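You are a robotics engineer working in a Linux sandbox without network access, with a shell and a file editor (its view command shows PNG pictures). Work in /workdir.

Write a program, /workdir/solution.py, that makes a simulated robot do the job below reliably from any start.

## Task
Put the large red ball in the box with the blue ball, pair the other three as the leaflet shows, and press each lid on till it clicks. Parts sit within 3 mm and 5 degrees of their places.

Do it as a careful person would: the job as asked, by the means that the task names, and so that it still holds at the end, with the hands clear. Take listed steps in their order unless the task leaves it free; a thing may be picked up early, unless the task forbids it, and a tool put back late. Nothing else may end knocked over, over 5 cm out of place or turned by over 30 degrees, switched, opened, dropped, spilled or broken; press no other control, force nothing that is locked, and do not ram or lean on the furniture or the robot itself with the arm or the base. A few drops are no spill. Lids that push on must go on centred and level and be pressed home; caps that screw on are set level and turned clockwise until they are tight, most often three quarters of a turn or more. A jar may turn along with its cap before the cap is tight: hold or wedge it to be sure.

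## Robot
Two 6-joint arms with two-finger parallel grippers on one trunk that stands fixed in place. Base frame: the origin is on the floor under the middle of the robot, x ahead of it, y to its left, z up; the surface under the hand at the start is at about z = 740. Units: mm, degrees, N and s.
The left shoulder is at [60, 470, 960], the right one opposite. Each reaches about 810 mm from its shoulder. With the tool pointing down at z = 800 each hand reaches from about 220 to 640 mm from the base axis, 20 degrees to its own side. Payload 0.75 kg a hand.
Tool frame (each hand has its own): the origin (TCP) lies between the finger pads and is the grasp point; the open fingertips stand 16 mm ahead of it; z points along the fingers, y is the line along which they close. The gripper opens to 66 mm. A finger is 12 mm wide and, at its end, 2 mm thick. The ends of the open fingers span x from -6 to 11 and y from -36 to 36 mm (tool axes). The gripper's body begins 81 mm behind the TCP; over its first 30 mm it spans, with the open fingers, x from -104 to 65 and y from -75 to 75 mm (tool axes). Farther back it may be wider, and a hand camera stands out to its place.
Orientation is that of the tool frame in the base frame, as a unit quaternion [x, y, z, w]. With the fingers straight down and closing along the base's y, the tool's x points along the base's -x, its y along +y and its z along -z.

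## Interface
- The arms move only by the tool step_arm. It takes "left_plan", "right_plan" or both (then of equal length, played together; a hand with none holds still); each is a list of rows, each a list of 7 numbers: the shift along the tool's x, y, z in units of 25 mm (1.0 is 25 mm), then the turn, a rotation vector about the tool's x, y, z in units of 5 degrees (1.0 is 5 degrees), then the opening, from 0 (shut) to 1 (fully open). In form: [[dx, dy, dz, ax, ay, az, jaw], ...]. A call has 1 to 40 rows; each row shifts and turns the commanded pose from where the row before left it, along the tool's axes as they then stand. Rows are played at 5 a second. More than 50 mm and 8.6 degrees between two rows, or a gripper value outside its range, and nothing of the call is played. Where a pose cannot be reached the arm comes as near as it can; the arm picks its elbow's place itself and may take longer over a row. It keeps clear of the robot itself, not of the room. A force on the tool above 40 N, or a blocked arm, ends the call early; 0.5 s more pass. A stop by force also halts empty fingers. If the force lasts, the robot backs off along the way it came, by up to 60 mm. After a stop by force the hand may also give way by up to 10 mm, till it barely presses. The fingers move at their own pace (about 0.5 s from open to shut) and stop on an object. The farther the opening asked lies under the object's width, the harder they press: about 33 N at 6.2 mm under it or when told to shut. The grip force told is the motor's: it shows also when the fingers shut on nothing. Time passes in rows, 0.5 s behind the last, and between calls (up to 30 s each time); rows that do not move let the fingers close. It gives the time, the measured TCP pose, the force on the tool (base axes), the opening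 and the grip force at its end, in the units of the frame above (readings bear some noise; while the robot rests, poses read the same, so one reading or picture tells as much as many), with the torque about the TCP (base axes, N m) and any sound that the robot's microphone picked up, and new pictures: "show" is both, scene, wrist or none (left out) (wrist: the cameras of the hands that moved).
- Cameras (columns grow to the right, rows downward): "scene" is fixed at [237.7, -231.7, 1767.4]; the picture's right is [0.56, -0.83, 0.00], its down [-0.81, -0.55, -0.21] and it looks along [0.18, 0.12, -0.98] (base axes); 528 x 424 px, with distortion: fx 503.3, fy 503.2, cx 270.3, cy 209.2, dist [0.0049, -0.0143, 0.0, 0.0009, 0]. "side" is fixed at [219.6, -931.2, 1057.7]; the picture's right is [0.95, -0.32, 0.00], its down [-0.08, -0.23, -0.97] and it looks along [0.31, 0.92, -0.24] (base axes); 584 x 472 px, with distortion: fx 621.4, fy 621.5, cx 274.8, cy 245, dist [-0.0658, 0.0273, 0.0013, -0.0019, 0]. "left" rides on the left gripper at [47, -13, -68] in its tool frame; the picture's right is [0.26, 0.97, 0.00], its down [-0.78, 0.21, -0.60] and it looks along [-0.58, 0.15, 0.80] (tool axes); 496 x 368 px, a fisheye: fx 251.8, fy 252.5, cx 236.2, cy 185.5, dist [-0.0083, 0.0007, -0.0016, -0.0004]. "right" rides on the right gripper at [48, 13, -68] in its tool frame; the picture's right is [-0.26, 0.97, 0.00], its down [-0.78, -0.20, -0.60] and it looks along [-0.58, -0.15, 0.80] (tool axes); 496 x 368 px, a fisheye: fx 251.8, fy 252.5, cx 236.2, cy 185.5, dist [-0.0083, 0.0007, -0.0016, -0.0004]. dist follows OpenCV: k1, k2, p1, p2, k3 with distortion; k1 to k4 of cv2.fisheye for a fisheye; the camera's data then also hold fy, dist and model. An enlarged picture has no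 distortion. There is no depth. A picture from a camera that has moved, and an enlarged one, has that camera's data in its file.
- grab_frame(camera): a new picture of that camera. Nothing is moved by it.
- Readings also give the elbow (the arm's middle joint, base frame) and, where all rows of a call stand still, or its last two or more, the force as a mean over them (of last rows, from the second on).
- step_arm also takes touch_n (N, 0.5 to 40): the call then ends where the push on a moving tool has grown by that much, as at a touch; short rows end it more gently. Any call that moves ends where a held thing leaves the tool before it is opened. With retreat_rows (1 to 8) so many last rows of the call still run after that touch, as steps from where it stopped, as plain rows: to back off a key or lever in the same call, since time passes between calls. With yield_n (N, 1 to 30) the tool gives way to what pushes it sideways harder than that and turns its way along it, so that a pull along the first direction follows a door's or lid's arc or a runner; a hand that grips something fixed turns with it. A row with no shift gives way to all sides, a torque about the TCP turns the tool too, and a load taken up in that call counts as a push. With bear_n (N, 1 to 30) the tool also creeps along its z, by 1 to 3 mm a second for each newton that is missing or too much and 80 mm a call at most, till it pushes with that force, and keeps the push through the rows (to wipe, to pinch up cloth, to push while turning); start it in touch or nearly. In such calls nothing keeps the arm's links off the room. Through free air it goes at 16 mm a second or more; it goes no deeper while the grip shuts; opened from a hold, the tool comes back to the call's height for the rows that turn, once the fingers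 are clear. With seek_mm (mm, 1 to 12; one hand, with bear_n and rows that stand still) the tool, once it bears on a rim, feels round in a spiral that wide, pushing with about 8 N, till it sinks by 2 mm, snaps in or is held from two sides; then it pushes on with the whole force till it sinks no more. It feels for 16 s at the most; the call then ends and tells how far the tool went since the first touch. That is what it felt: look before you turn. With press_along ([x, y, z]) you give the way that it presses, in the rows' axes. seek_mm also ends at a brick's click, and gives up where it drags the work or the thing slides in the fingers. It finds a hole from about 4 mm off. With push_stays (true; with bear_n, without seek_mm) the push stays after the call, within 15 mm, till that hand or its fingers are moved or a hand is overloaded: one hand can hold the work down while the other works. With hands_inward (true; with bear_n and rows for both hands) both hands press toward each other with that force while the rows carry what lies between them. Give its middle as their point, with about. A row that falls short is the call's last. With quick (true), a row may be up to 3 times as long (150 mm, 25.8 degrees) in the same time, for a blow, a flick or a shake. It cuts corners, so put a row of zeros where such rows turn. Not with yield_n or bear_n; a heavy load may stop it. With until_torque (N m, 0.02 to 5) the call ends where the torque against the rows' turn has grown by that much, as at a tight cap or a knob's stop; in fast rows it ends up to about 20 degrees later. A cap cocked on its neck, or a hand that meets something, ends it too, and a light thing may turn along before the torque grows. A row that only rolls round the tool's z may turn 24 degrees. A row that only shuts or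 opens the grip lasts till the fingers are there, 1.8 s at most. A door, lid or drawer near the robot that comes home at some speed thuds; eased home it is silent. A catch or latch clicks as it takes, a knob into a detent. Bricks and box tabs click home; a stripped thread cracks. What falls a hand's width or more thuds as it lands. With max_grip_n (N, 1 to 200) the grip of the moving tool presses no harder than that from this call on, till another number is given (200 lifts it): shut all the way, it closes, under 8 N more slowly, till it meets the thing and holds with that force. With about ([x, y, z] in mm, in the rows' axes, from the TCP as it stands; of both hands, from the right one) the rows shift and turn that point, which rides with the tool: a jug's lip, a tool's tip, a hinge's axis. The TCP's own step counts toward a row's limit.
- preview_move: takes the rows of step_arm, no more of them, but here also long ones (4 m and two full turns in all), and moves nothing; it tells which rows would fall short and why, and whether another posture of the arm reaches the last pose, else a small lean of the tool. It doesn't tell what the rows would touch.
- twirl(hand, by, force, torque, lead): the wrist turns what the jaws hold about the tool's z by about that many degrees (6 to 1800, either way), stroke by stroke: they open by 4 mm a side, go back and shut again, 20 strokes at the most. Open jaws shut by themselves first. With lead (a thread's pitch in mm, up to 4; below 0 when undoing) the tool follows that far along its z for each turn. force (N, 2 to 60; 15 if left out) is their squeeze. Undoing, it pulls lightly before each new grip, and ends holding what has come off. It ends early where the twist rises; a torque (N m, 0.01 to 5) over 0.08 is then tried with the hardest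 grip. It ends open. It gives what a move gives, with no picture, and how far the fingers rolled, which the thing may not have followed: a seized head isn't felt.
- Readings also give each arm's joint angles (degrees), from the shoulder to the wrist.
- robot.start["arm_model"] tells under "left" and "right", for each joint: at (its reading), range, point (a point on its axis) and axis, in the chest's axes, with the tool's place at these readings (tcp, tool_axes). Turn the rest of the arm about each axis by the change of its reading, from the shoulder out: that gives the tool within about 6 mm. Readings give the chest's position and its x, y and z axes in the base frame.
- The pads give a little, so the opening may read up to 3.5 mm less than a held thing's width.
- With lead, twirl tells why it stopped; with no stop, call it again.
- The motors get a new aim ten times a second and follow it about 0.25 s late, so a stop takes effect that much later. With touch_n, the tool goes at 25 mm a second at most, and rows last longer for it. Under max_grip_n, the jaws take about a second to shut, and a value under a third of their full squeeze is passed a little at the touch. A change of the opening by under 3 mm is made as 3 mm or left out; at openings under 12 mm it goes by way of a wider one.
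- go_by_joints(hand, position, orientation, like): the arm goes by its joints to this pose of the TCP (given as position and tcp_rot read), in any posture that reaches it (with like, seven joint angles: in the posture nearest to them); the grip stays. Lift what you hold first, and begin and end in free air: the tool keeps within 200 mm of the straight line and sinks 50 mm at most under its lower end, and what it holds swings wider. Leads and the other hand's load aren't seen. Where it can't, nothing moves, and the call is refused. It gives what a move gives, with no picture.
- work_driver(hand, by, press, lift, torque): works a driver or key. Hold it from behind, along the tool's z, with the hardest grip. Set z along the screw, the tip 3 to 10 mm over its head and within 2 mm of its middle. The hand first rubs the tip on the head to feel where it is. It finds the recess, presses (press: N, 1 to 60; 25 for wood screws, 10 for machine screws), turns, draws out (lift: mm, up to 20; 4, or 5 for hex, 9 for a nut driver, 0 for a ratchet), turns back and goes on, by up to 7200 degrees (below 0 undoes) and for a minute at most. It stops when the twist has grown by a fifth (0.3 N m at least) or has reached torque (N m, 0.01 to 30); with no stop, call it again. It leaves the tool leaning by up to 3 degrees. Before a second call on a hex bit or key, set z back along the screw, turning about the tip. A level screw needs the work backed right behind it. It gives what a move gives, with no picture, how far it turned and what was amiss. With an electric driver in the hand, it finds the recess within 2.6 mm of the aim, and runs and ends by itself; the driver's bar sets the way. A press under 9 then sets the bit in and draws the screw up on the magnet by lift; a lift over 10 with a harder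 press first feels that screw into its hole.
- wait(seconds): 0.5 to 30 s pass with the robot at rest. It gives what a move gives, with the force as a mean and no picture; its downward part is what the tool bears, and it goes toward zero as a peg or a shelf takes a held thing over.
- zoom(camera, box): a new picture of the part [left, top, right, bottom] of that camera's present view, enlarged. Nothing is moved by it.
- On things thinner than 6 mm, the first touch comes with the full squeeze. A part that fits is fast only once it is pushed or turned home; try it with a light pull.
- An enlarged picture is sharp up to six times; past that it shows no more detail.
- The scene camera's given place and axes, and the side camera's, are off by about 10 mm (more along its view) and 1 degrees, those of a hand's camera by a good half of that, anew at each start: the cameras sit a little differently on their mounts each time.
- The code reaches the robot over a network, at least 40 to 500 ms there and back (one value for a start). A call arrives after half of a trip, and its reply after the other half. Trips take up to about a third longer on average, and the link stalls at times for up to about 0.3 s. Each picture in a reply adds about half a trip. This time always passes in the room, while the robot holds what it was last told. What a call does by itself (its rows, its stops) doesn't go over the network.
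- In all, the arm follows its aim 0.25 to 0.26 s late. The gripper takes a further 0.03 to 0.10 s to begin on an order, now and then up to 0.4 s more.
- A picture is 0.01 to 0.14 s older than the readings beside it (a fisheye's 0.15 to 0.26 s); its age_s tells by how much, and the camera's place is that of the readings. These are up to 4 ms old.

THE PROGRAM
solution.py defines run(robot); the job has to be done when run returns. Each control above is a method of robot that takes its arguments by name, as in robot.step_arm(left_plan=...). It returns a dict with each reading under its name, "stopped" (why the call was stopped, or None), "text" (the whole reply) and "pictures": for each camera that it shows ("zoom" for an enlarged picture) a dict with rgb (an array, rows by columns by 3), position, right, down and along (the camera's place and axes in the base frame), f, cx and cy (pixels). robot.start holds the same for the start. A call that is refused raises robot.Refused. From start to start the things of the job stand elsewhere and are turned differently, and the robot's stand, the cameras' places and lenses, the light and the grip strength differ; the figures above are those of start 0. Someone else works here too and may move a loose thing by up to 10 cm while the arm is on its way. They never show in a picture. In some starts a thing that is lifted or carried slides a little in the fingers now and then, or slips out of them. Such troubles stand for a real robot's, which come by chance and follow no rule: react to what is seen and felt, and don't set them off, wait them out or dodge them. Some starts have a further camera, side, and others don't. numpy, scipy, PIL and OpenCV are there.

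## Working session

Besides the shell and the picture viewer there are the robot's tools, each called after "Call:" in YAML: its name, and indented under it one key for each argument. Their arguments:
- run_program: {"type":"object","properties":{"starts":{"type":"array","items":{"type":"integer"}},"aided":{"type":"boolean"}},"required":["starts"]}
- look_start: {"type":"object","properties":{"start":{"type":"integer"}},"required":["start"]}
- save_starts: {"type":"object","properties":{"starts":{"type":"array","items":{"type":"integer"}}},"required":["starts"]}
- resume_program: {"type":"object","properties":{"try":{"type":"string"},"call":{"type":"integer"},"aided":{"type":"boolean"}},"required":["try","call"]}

Start 0 reads:
time: 0.0
left_position: [334.9, 113.5, 1042.4]
left_tcp_rot: [0.003, 1.0, 0.009, -0.007]
left_ft_force: [0.4, -0.3, -0.6]
left_ft_torque: [0.01, 0.03, -0.02]
left_gripper_width: 66.0
left_grasp_force: 0.0
left_joint angles: [52.3, 19.4, 0.0, 67.1, 0.1, 94.9, 52.0]
left_elbow: [155.0, 347.0, 1223.2]
right_position: [427.5, -257.5, 976.3]
right_tcp_rot: [-0.002, 1.0, -0.005, -0.009]
right_ft_force: [0.9, 0.3, 0.1]
right_ft_torque: [0.0, -0.01, 0.04]
right_gripper_width: 66.0
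right_grasp_force: 0.1
right_joint angles: [30.0, 14.9, 0.0, 86.4, 0.0, 80.0, 29.8]
right_elbow: [176.2, -403.2, 1234.9]
chest position: [0.0, -0.1, 959.8]
chest axes: [[1.0, 0.0, 0.0], [0.0, 1.0, 0.0], [0.0, 0.0, 1.0]]
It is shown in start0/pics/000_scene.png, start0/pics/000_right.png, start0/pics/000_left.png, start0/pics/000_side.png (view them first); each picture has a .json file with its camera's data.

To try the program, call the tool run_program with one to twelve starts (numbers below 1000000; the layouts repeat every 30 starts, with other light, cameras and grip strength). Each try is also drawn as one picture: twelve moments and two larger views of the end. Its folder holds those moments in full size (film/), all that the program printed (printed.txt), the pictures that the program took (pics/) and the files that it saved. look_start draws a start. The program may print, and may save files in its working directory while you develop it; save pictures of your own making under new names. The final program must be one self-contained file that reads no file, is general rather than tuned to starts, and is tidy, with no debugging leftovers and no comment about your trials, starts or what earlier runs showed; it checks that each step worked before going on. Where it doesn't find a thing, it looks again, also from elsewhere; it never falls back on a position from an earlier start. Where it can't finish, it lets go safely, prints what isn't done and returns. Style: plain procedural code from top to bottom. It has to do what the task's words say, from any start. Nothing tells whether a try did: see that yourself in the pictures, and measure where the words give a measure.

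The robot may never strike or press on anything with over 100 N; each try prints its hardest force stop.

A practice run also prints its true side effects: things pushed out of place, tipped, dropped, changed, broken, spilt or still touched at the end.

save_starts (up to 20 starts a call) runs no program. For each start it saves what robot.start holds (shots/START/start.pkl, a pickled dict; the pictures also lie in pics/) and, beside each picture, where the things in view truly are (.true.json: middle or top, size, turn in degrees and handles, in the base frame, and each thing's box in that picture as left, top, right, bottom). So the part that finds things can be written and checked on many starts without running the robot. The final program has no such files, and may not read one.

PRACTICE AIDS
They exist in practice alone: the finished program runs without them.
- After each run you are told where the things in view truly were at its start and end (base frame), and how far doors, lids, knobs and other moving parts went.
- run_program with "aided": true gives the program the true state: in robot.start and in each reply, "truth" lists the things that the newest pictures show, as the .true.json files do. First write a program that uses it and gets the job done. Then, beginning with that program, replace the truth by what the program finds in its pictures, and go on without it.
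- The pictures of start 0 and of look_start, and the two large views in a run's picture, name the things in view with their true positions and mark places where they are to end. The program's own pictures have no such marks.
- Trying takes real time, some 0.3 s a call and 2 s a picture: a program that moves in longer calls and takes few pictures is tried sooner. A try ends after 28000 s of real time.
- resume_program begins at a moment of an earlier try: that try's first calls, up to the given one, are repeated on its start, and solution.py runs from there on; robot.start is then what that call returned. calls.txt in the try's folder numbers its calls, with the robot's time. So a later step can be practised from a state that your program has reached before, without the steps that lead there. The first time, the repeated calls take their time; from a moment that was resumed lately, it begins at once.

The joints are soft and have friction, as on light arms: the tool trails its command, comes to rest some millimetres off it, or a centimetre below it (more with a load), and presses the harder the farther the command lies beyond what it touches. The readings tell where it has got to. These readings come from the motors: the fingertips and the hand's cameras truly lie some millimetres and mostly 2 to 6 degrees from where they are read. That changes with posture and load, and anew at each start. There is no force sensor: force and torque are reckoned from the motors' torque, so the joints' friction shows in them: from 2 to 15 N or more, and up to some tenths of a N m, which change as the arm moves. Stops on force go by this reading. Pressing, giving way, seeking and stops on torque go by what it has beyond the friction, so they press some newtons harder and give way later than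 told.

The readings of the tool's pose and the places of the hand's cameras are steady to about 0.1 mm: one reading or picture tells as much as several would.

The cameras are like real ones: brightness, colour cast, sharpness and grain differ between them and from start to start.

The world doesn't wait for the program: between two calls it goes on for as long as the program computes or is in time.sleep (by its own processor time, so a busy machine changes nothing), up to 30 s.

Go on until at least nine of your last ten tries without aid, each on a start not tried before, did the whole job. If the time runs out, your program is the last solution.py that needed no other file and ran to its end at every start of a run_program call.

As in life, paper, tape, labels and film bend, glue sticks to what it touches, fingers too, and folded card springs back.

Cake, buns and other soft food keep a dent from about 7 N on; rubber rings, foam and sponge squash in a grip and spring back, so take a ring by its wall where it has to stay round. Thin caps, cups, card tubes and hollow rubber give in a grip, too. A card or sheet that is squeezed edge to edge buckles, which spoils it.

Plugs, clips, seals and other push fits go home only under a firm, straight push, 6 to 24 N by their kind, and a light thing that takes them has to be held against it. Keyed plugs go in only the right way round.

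```bash
cd /workdir; ls -laR . | head -50; cat start0/pics/*.json; python3 -c "import cv2, numpy, scipy; print(cv2.__version__, numpy.__version__, scipy.__version__)"; nproc
```

```text
.:
total 16
drwxr-xr-x  4 agent agent 4096 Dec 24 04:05 .
drwxr-xr-x 22 root  root  4096 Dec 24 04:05 ..
drwxr-xr-x  2 agent agent 4096 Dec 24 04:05 pics
drwxr-xr-x  3 agent agent 4096 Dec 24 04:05 start0

./pics:
total 8
drwxr-xr-x 2 agent agent 4096 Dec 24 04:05 .
drwxr-xr-x 4 agent agent 4096 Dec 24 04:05 ..

./start0:
total 12
drwxr-xr-x 3 agent agent 4096 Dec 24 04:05 .
drwxr-xr-x 4 agent agent 4096 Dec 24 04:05 ..
drwxr-xr-x 2 agent agent 4096 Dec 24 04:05 pics

./start0/pics:
total 1324
drwxr-xr-x 2 agent agent   4096 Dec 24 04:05 .
drwxr-xr-x 3 agent agent   4096 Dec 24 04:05 ..
-rw-r--r-- 1 agent agent    271 Jan  1  1970 000_left.json
-rw-r--r-- 1 agent agent 275447 Jan  1  1970 000_left.png
-rw-r--r-- 1 agent agent    277 Jan  1  1970 000_right.json
-rw-r--r-- 1 agent agent 291106 Jan  1  1970 000_right.png
-rw-r--r-- 1 agent agent    272 Jan  1  1970 000_scene.json
-rw-r--r-- 1 agent agent 367459 Jan  1  1970 000_scene.png
-rw-r--r-- 1 agent agent    275 Jan  1  1970 000_side.json
-rw-r--r-- 1 agent agent 387473 Jan  1  1970 000_side.png
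{"position": [288.4, 99.7, 1111.2], "right": [-0.2512, 0.9677, 0.0218], "down": [0.786, 0.1907, 0.5881], "along": [0.565, 0.1649, -0.8085], "f": 251.8, "cx": 236.2, "cy": 185.5, "fy": 252.5, "dist": [-0.0083, 0.0007, -0.0016, -0.0004], "model": "fisheye", "age_s": 0.182}{"position": [382.3, -244.2, 1044.5], "right": [0.2521, 0.9675, -0.0154], "down": [0.7869, -0.1958, 0.5851], "along": [0.5632, -0.1596, -0.8108], "f": 251.8, "cx": 236.2, "cy": 185.5, "fy": 252.5, "dist": [-0.0083, 0.0007, -0.0016, -0.0004], "model": "fisheye", "age_s": 0.228}{"position": [237.7, -231.7, 1767.4], "right": [0.5645, -0.8255, 0.0], "down": [-0.8065, -0.5515, -0.2128], "along": [0.1757, 0.1201, -0.9771], "f": 503.3, "cx": 270.3, "cy": 209.2, "fy": 503.2, "dist": [0.0049, -0.0143, 0.0, 0.0009, 0], "model": "radial", "age_s": 0.062}{"position": [219.6, -931.2, 1057.7], "right": [0.949, -0.3154, 0.0], "down": [-0.0765, -0.2301, -0.9702], "along": [0.3059, 0.9207, -0.2424], "f": 621.4, "cx": 274.8, "cy": 245.0, "fy": 621.5, "dist": [-0.0658, 0.0273, 0.0013, -0.0019, 0], "model": "radial", "age_s": 0.049}4.12.0 2.3.5 1.16.1
2
```

View /workdir/start0/pics/000_scene.png

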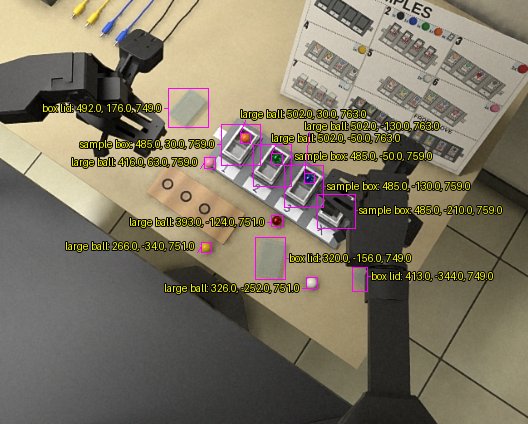

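View /workdir/start0/pics/000_right.png

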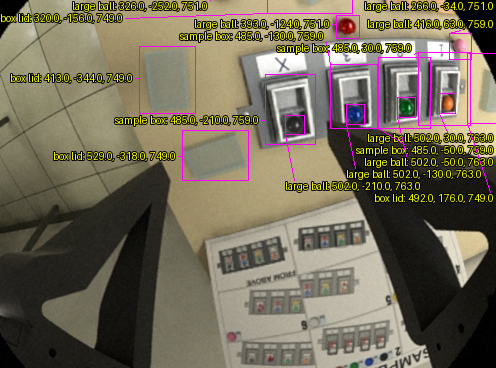

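View /workdir/start0/pics/000_left.png

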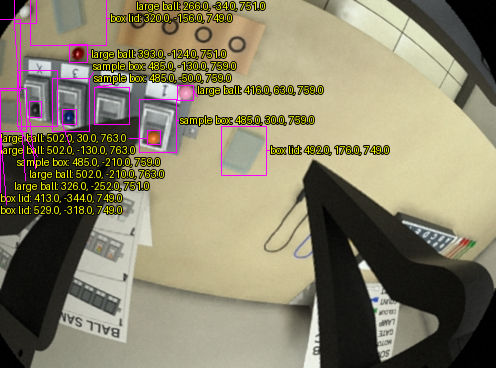

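View /workdir/start0/pics/000_side.png

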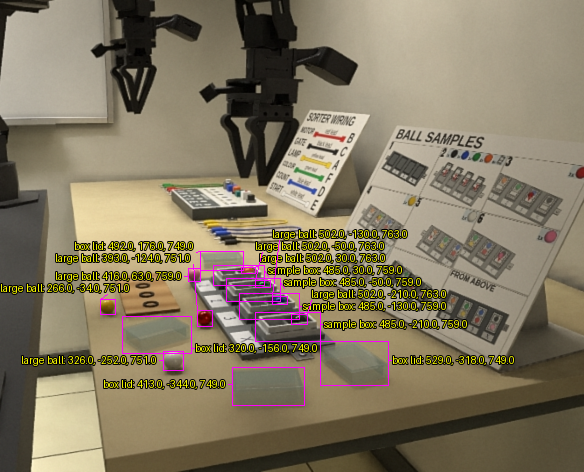

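Call:
save_starts:
  starts: [0,1,2,3,4,5,6,7,8,9,10,11,12,13,14,15,16,17,18,19]

```text
shots/0: start.pkl, pics/000_scene.true.json, pics/000_right.true.json, pics/000_left.true.json, pics/000_side.true.json
shots/1: start.pkl, pics/000_scene.true.json, pics/000_right.true.json, pics/000_left.true.json, pics/000_side.true.json
shots/2: start.pkl, pics/000_scene.true.json, pics/000_right.true.json, pics/000_left.true.json, pics/000_side.true.json
shots/3: start.pkl, pics/000_scene.true.json, pics/000_right.true.json, pics/000_left.true.json, pics/000_side.true.json
shots/4: start.pkl, pics/000_scene.true.json, pics/000_right.true.json, pics/000_left.true.json, pics/000_side.true.json
shots/5: start.pkl, pics/000_scene.true.json, pics/000_right.true.json, pics/000_left.true.json, pics/000_side.true.json
shots/6: start.pkl, pics/000_scene.true.json, pics/000_right.true.json, pics/000_left.true.json, pics/000_side.true.json
shots/7: start.pkl, pics/000_scene.true.json, pics/000_right.true.json, pics/000_left.true.json, pics/000_side.true.json
shots/8: start.pkl, pics/000_scene.true.json, pics/000_right.true.json, pics/000_left.true.json, pics/000_side.true.json
shots/9: start.pkl, pics/000_scene.true.json, pics/000_right.true.json, pics/000_left.true.json, pics/000_side.true.json
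shots/10: start.pkl, pics/000_scene.true.json, pics/000_right.true.json, pics/000_left.true.json, pics/000_side.true.json
shots/11: start.pkl, pics/000_scene.true.json, pics/000_right.true.json, pics/000_left.true.json, pics/000_side.true.json
shots/12: start.pkl, pics/000_scene.true.json, pics/000_right.true.json, pics/000_left.true.json, pics/000_side.true.json
shots/13: start.pkl, pics/000_scene.true.json, pics/000_right.true.json, pics/000_left.true.json, pics/000_side.true.json
shots/14: start.pkl, pics/000_scene.true.json, pics/000_right.true.json, pics/000_left.true.json, pics/000_side.true.json
shots/15: start.pkl, pics/000_scene.true.json, pics/000_right.true.json, pics/000_left.true.json, pics/000_side.true.json
shots/16: start.pkl, pics/000_scene.true.json, pics/000_right.true.json, pics/000_left.true.json, pics/000_side.true.json
shots/17: start.pkl, pics/000_scene.true.json, pics/000_right.true.json, pics/000_left.true.json, pics/000_side.true.json
shots/18: start.pkl, pics/000_scene.true.json, pics/000_right.true.json, pics/000_left.true.json, pics/000_side.true.json
shots/19: start.pkl, pics/000_scene.true.json, pics/000_right.true.json, pics/000_left.true.json, pics/000_side.true.json
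```

Call:
look_start:
  start: 1

```text
time: 0.0
left_position: [372.1, 189.7, 987.2]
left_tcp_rot: [0.002, 1.0, 0.007, -0.008]
left_ft_force: [0.1, -0.1, -0.4]
left_ft_torque: [-0.01, 0.0, 0.01]
left_gripper_width: 66.1
left_grasp_force: 0.0
left_joint angles: [41.9, 13.5, 0.0, 86.3, 0.0, 81.4, 41.7]
left_elbow: [154.8, 384.1, 1238.0]
right_position: [337.5, -100.5, 979.9]
right_tcp_rot: [-0.003, 1.0, -0.01, -0.007]
right_ft_force: [-0.6, -0.6, 0.0]
right_ft_torque: [0.0, 0.01, 0.01]
right_gripper_width: 66.1
right_grasp_force: 0.0
right_joint angles: [53.1, 22.3, 0.0, 74.5, 0.1, 84.6, 52.7]
right_elbow: [161.0, -335.0, 1215.1]
chest position: [0.0, -0.2, 959.9]
chest axes: [[1.0, 0.0, 0.0], [0.0, 1.0, 0.0], [0.0, 0.0, 1.0]]
pictures: runs/002_start1/pics/000_scene.png, runs/002_start1/pics/000_right.png, runs/002_start1/pics/000_left.png, runs/002_start1/pics/000_side.png
```

Call:
save_starts:
  starts: [20,21,22,23,24,25,26,27,28,29]

```text
shots/20: start.pkl, pics/000_scene.true.json, pics/000_right.true.json, pics/000_left.true.json, pics/000_side.true.json
shots/21: start.pkl, pics/000_scene.true.json, pics/000_right.true.json, pics/000_left.true.json, pics/000_side.true.json
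shots/22: start.pkl, pics/000_scene.true.json, pics/000_right.true.json, pics/000_left.true.json, pics/000_side.true.json
shots/23: start.pkl, pics/000_scene.true.json, pics/000_right.true.json, pics/000_left.true.json, pics/000_side.true.json
shots/24: start.pkl, pics/000_scene.true.json, pics/000_right.true.json, pics/000_left.true.json, pics/000_side.true.json
shots/25: start.pkl, pics/000_scene.true.json, pics/000_right.true.json, pics/000_left.true.json, pics/000_side.true.json
shots/26: start.pkl, pics/000_scene.true.json, pics/000_right.true.json, pics/000_left.true.json, pics/000_side.true.json
shots/27: start.pkl, pics/000_scene.true.json, pics/000_right.true.json, pics/000_left.true.json, pics/000_side.true.json
shots/28: start.pkl, pics/000_scene.true.json, pics/000_right.true.json, pics/000_left.true.json, pics/000_side.true.json
shots/29: start.pkl, pics/000_scene.true.json, pics/000_right.true.json, pics/000_left.true.json, pics/000_side.true.json
```

```bash
cd /workdir; ls shots/0 shots/0/pics; cat shots/0/pics/000_scene.true.json; echo; python3 -c "
import pickle
d=pickle.load(open('shots/0/start.pkl','rb'))
for k,v in d.items():
    if k=='pictures':
        for c,p in v.items(): print(c,{a:(b if a!='rgb' else b.shape) for a,b in p.items()})
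    else: print(k,repr(v))
"
```

```text
shots/0:
pics
start.pkl

shots/0/pics:
000_left.json
000_left.png
000_left.true.json
000_right.json
000_right.png
000_right.true.json
000_scene.json
000_scene.png
000_scene.true.json
000_side.json
000_side.png
000_side.true.json
{"time_s": 0.0, "things": [{"name": "sample box", "centre": [485.0, 30.0, 759.0], "size": [48.0, 74.0, 22.0], "yaw": -90.0, "tilt": 0, "foot_top_z": [748.0, 770.0], "box": [221, 124, 260, 165]}, {"name": "large ball", "centre": [502.0, 30.0, 763.0], "size": [22.0, 22.0, 22.0], "yaw": -90.0, "tilt": 0, "foot_top_z": [752.0, 774.0], "box": [240, 133, 250, 143]}, {"name": "sample box", "centre": [485.0, -50.0, 759.0], "size": [48.0, 74.0, 22.0], "yaw": -90.0, "tilt": 0, "foot_top_z": [748.0, 770.0], "box": [253, 144, 291, 186]}, {"name": "large ball", "centre": [502.0, -50.0, 763.0], "size": [22.0, 22.0, 22.0], "yaw": -90.0, "tilt": 0, "foot_top_z": [752.0, 774.0], "box": [271, 153, 282, 164]}, {"name": "sample box", "centre": [485.0, -130.0, 759.0], "size": [48.0, 74.0, 22.0], "yaw": -90.0, "tilt": 0, "foot_top_z": [748.0, 770.0], "box": [284, 165, 323, 207]}, {"name": "large ball", "centre": [502.0, -130.0, 763.0], "size": [22.0, 22.0, 22.0], "yaw": -90.0, "tilt": 0, "foot_top_z": [752.0, 774.0], "box": [304, 173, 314, 183]}, {"name": "sample box", "centre": [485.0, -210.0, 759.0], "size": [48.0, 74.0, 22.0], "yaw": -90.0, "tilt": 0, "foot_top_z": [748.0, 770.0], "box": [317, 194, 355, 228]}, {"name": "large ball", "centre": [502.0, -210.0, 763.0], "size": [22.0, 22.0, 22.0], "yaw": -90.0, "tilt": 0, "foot_top_z": [752.0, 774.0]}, {"name": "large ball", "centre": [326.0, -252.0, 751.0], "size": [22.0, 22.0, 22.0], "yaw": 107.0, "tilt": 0, "foot_top_z": [740.0, 762.0], "box": [306, 277, 317, 288]}, {"name":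 "large ball", "centre": [266.0, -34.0, 751.0], "size": [22.0, 22.0, 22.0], "yaw": -162.0, "tilt": 0, "foot_top_z": [740.0, 762.0], "box": [201, 242, 211, 252]}, {"name": "large ball", "centre": [393.0, -124.0, 751.0], "size": [22.0, 22.0, 22.0], "yaw": -92.0, "tilt": 0, "foot_top_z": [740.0, 762.0], "box": [271, 215, 282, 226]}, {"name": "large ball", "centre": [416.0, 63.0, 759.0], "size": [22.0, 22.0, 22.0], "yaw": 115.0, "tilt": 0, "foot_top_z": [748.0, 770.0], "box": [204, 157, 215, 168]}, {"name": "box lid", "centre": [492.0, 176.0, 749.0], "size": [48.0, 74.0, 19.0], "yaw": -94.0, "tilt": 0, "foot_top_z": [740.0, 759.0], "box": [168, 88, 208, 127]}, {"name": "box lid", "centre": [320.0, -156.0, 749.0], "size": [48.0, 74.0, 19.0], "yaw": -69.0, "tilt": 0, "foot_top_z": [740.0, 759.0], "box": [255, 237, 285, 279]}, {"name": "box lid", "centre": [413.0, -344.0, 749.0], "size": [48.0, 74.0, 19.0], "yaw": 77.0, "tilt": 0, "foot_top_z": [740.0, 759.0], "box": [352, 267, 367, 291]}, {"name": "box lid", "centre": [529.0, -318.0, 749.0], "size": [48.0, 74.0, 19.0], "yaw": 5.0, "tilt": 0, "foot_top_z": [740.0, 759.0]}]}
stopped None
text 'time: 0.0\nleft_position: [334.9, 113.5, 1042.4]\nleft_tcp_rot: [0.003, 1.0, 0.009, -0.007]\nleft_ft_force: [0.4, -0.3, -0.6]\nleft_ft_torque: [0.01, 0.03, -0.02]\nleft_gripper_width: 66.0\nleft_grasp_force: 0.0\nleft_joint angles: [52.3, 19.4, 0.0, 67.1, 0.1, 94.9, 52.0]\nleft_elbow: [155.0, 347.0, 1223.2]\nright_position: [427.5, -257.5, 976.3]\nright_tcp_rot: [-0.002, 1.0, -0.005, -0.009]\nright_ft_force: [0.9, 0.3, 0.1]\nright_ft_torque: [0.0, -0.01, 0.04]\nright_gripper_width: 66.0\nright_grasp_force: 0.1\nright_joint angles: [30.0, 14.9, 0.0, 86.4, 0.0, 80.0, 29.8]\nright_elbow: [176.2, -403.2, 1234.9]\nchest position: [0.0, -0.1, 959.8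]\nchest axes: [[1.0, 0.0, 0.0], [0.0, 1.0, 0.0], [0.0, 0.0, 1.0]]'
time 0.0
left_position [334.9, 113.5, 1042.4]
left_tcp_rot [0.003, 1.0, 0.009, -0.007]
left_ft_force [0.4, -0.3, -0.6]
left_ft_torque [0.01, 0.03, -0.02]
left_gripper_width 66.0
left_grasp_force 0.0
left_joint angles [52.3, 19.4, 0.0, 67.1, 0.1, 94.9, 52.0]
left_elbow [155.0, 347.0, 1223.2]
right_position [427.5, -257.5, 976.3]
right_tcp_rot [-0.002, 1.0, -0.005, -0.009]
right_ft_force [0.9, 0.3, 0.1]
right_ft_torque [0.0, -0.01, 0.04]
right_gripper_width 66.0
right_grasp_force 0.1
right_joint angles [30.0, 14.9, 0.0, 86.4, 0.0, 80.0, 29.8]
right_elbow [176.2, -403.2, 1234.9]
chest position [0.0, -0.1, 959.8]
chest axes [[1.0, 0.0, 0.0], [0.0, 1.0, 0.0], [0.0, 0.0, 1.0]]
scene {'position': array([ 237.7, -231.7, 1767.4]), 'right': array([ 0.5645, -0.8255,  0.    ]), 'down': array([-0.8065, -0.5515, -0.2128]), 'along': array([ 0.1757,  0.1201, -0.9771]), 'f': 503.3, 'cx': 270.3, 'cy': 209.2, 'fy': 503.2, 'dist': array([ 0.0049, -0.0143,  0.    ,  0.0009,  0.    ]), 'model': 'radial', 'age_s': 0.062, 'rgb': (424, 528, 3)}
right {'position': array([ 382.3, -244.2, 1044.5]), 'right': array([ 0.2521,  0.9675, -0.0154]), 'down': array([ 0.7869, -0.1958,  0.5851]), 'along': array([ 0.5632, -0.1596, -0.8108]), 'f': 251.8, 'cx': 236.2, 'cy': 185.5, 'fy': 252.5, 'dist': array([-0.0083,  0.0007, -0.0016, -0.0004]), 'model': 'fisheye', 'age_s': 0.228, 'rgb': (368, 496, 3)}
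left {'position': array([ 288.4,   99.7, 1111.2]), 'right': array([-0.2512,  0.9677,  0.0218]), 'down': array([0.786 , 0.1907, 0.5881]), 'along': array([ 0.565 ,  0.1649, -0.8085]), 'f': 251.8, 'cx': 236.2, 'cy': 185.5, 'fy': 252.5, 'dist': array([-0.0083,  0.0007, -0.0016, -0.0004]), 'model': 'fisheye', 'age_s': 0.182, 'rgb': (368, 496, 3)}
side {'position': array([ 219.6, -931.2, 1057.7]), 'right': array([ 0.949 , -0.3154,  0.    ]), 'down': array([-0.0765, -0.2301, -0.9702]), 'along': array([ 0.3059,  0.9207, -0.2424]), 'f': 621.4, 'cx': 274.8, 'cy': 245.0, 'fy': 621.5, 'dist': array([-0.0658,  0.0273,  0.0013, -0.0019,  0.    ]), 'model': 'radial', 'age_s': 0.049, 'rgb': (472, 584, 3)}
arm_model {'left': {'at': [52.34, 19.36, 0.0, 67.09, 0.05, 94.94, 52.03], 'range': [[-175.0, 175.0], [-104.0, 70.0], [0.0, 0.0], [2.0, 178.0], [-175.0, 175.0], [-105.0, 126.0], [-175.0, 175.0]], 'point': [[60.0, 470.0, -48.0], [60.0, 470.0, 0.0], [60.0, 470.0, 0.0], [155.1, 346.8, 263.3], [277.1, 188.8, 275.7], [338.0, 109.8, 281.9], [336.4, 111.7, 177.2]], 'axis': [[0.0, 0.0, -1.0], [0.7916, 0.611, 0.0], [0.0, 0.0, 0.0], [0.7916, 0.611, 0.0], [-0.6098, 0.7901, -0.0619], [0.7916, 0.611, -0.0009], [0.0155, -0.0186, 0.9997]], 'slides': [False, False, False, False, False, False, False], 'tcp': [335.0, 113.5, 82.2], 'tool_axes': [[-0.9999, 0.0044, 0.0148], [0.0047, 0.9998, 0.0185], [-0.0147, 0.0186, -0.9997]]}, 'right': {'at': [30.05, 14.87, 0.0, 86.38, -0.04, 79.96, 29.77], 'range': [[-175.0, 175.0], [-104.0, 70.0], [0.0, 0.0], [2.0, 178.0], [-175.0, 175.0], [-105.0, 126.0], [-175.0, 175.0]], 'point': [[60.0, -470.0, -48.1], [60.0, -470.0, 0.0], [60.0, -470.0, 0.0], [176.5, -402.6, 274.7], [346.3, -304.4, 235.6], [431.2, -255.3, 216.1], [429.3, -256.5, 111.4]], 'axis': [[0.0, 0.0, 1.0], [-0.5007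, 0.8656, 0.0], [0.0, 0.0, 0.0], [-0.5007, 0.8656, 0.0], [0.849, 0.4911, -0.1951], [-0.5008, 0.8656, -0.0007], [-0.018, -0.0112, -0.9998]], 'slides': [False, False, False, False, False, False, False], 'tcp': [427.7, -257.5, 16.4], 'tool_axes': [[-0.9998, -0.004, 0.0173], [-0.0042, 0.9999, -0.0111], [-0.0172, -0.0112, -0.9998]]}}
```

```bash
cd /workdir; mkdir -p dev tmp; cat > dev/mont.py <<'E'
import sys, cv2, numpy as np
def mont(ims, cols, out, scale=1, labels=None):
    h=max(i.shape[0] for i in ims); w=max(i.shape[1] for i in ims)
    rows=(len(ims)+cols-1)//cols
    M=np.zeros((rows*h,cols*w,3),np.uint8)
    for k,i in enumerate(ims):
        M[k//cols*h:k//cols*h+i.shape[0],k%cols*w:k%cols*w+i.shape[1]]=i
        if labels: cv2.putText(M,str(labels[k]),(k%cols*w+4,k//cols*h+16),0,0.55,(0,255,255),1,cv2.LINE_AA)
    if scale!=1: M=cv2.resize(M,None,fx=scale,fy=scale,interpolation=cv2.INTER_CUBIC if scale>1 else cv2.INTER_AREA)
    cv2.imwrite(out,M)
if __name__=='__main__':
    out=sys.argv[1]; cols=int(sys.argv[2]); sc=float(sys.argv[3])
    mont([cv2.imread(f) for f in sys.argv[4:]],cols,out,sc,['/'.join(f.split('/')[1:2]+f.split('/')[-1:]) for f in sys.argv[4:]])
E
python3 dev/mont.py tmp/a.png 3 1 shots/{0,1,2,3,4,5,6,7,8}/pics/000_scene.png
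python3 dev/mont.py tmp/b.png 3 1 shots/{0,1,2,3,4,5,6,7,8}/pics/000_side.png
python3 dev/mont.py tmp/c.png 3 1 shots/{9,10,11,12,13,14,15,16,17}/pics/000_scene.png
python3 dev/mont.py tmp/d.png 4 1 shots/{18,19,20,21,22,23,24,25,26,27,28,29}/pics/000_scene.png

```

```text
(no output)
```

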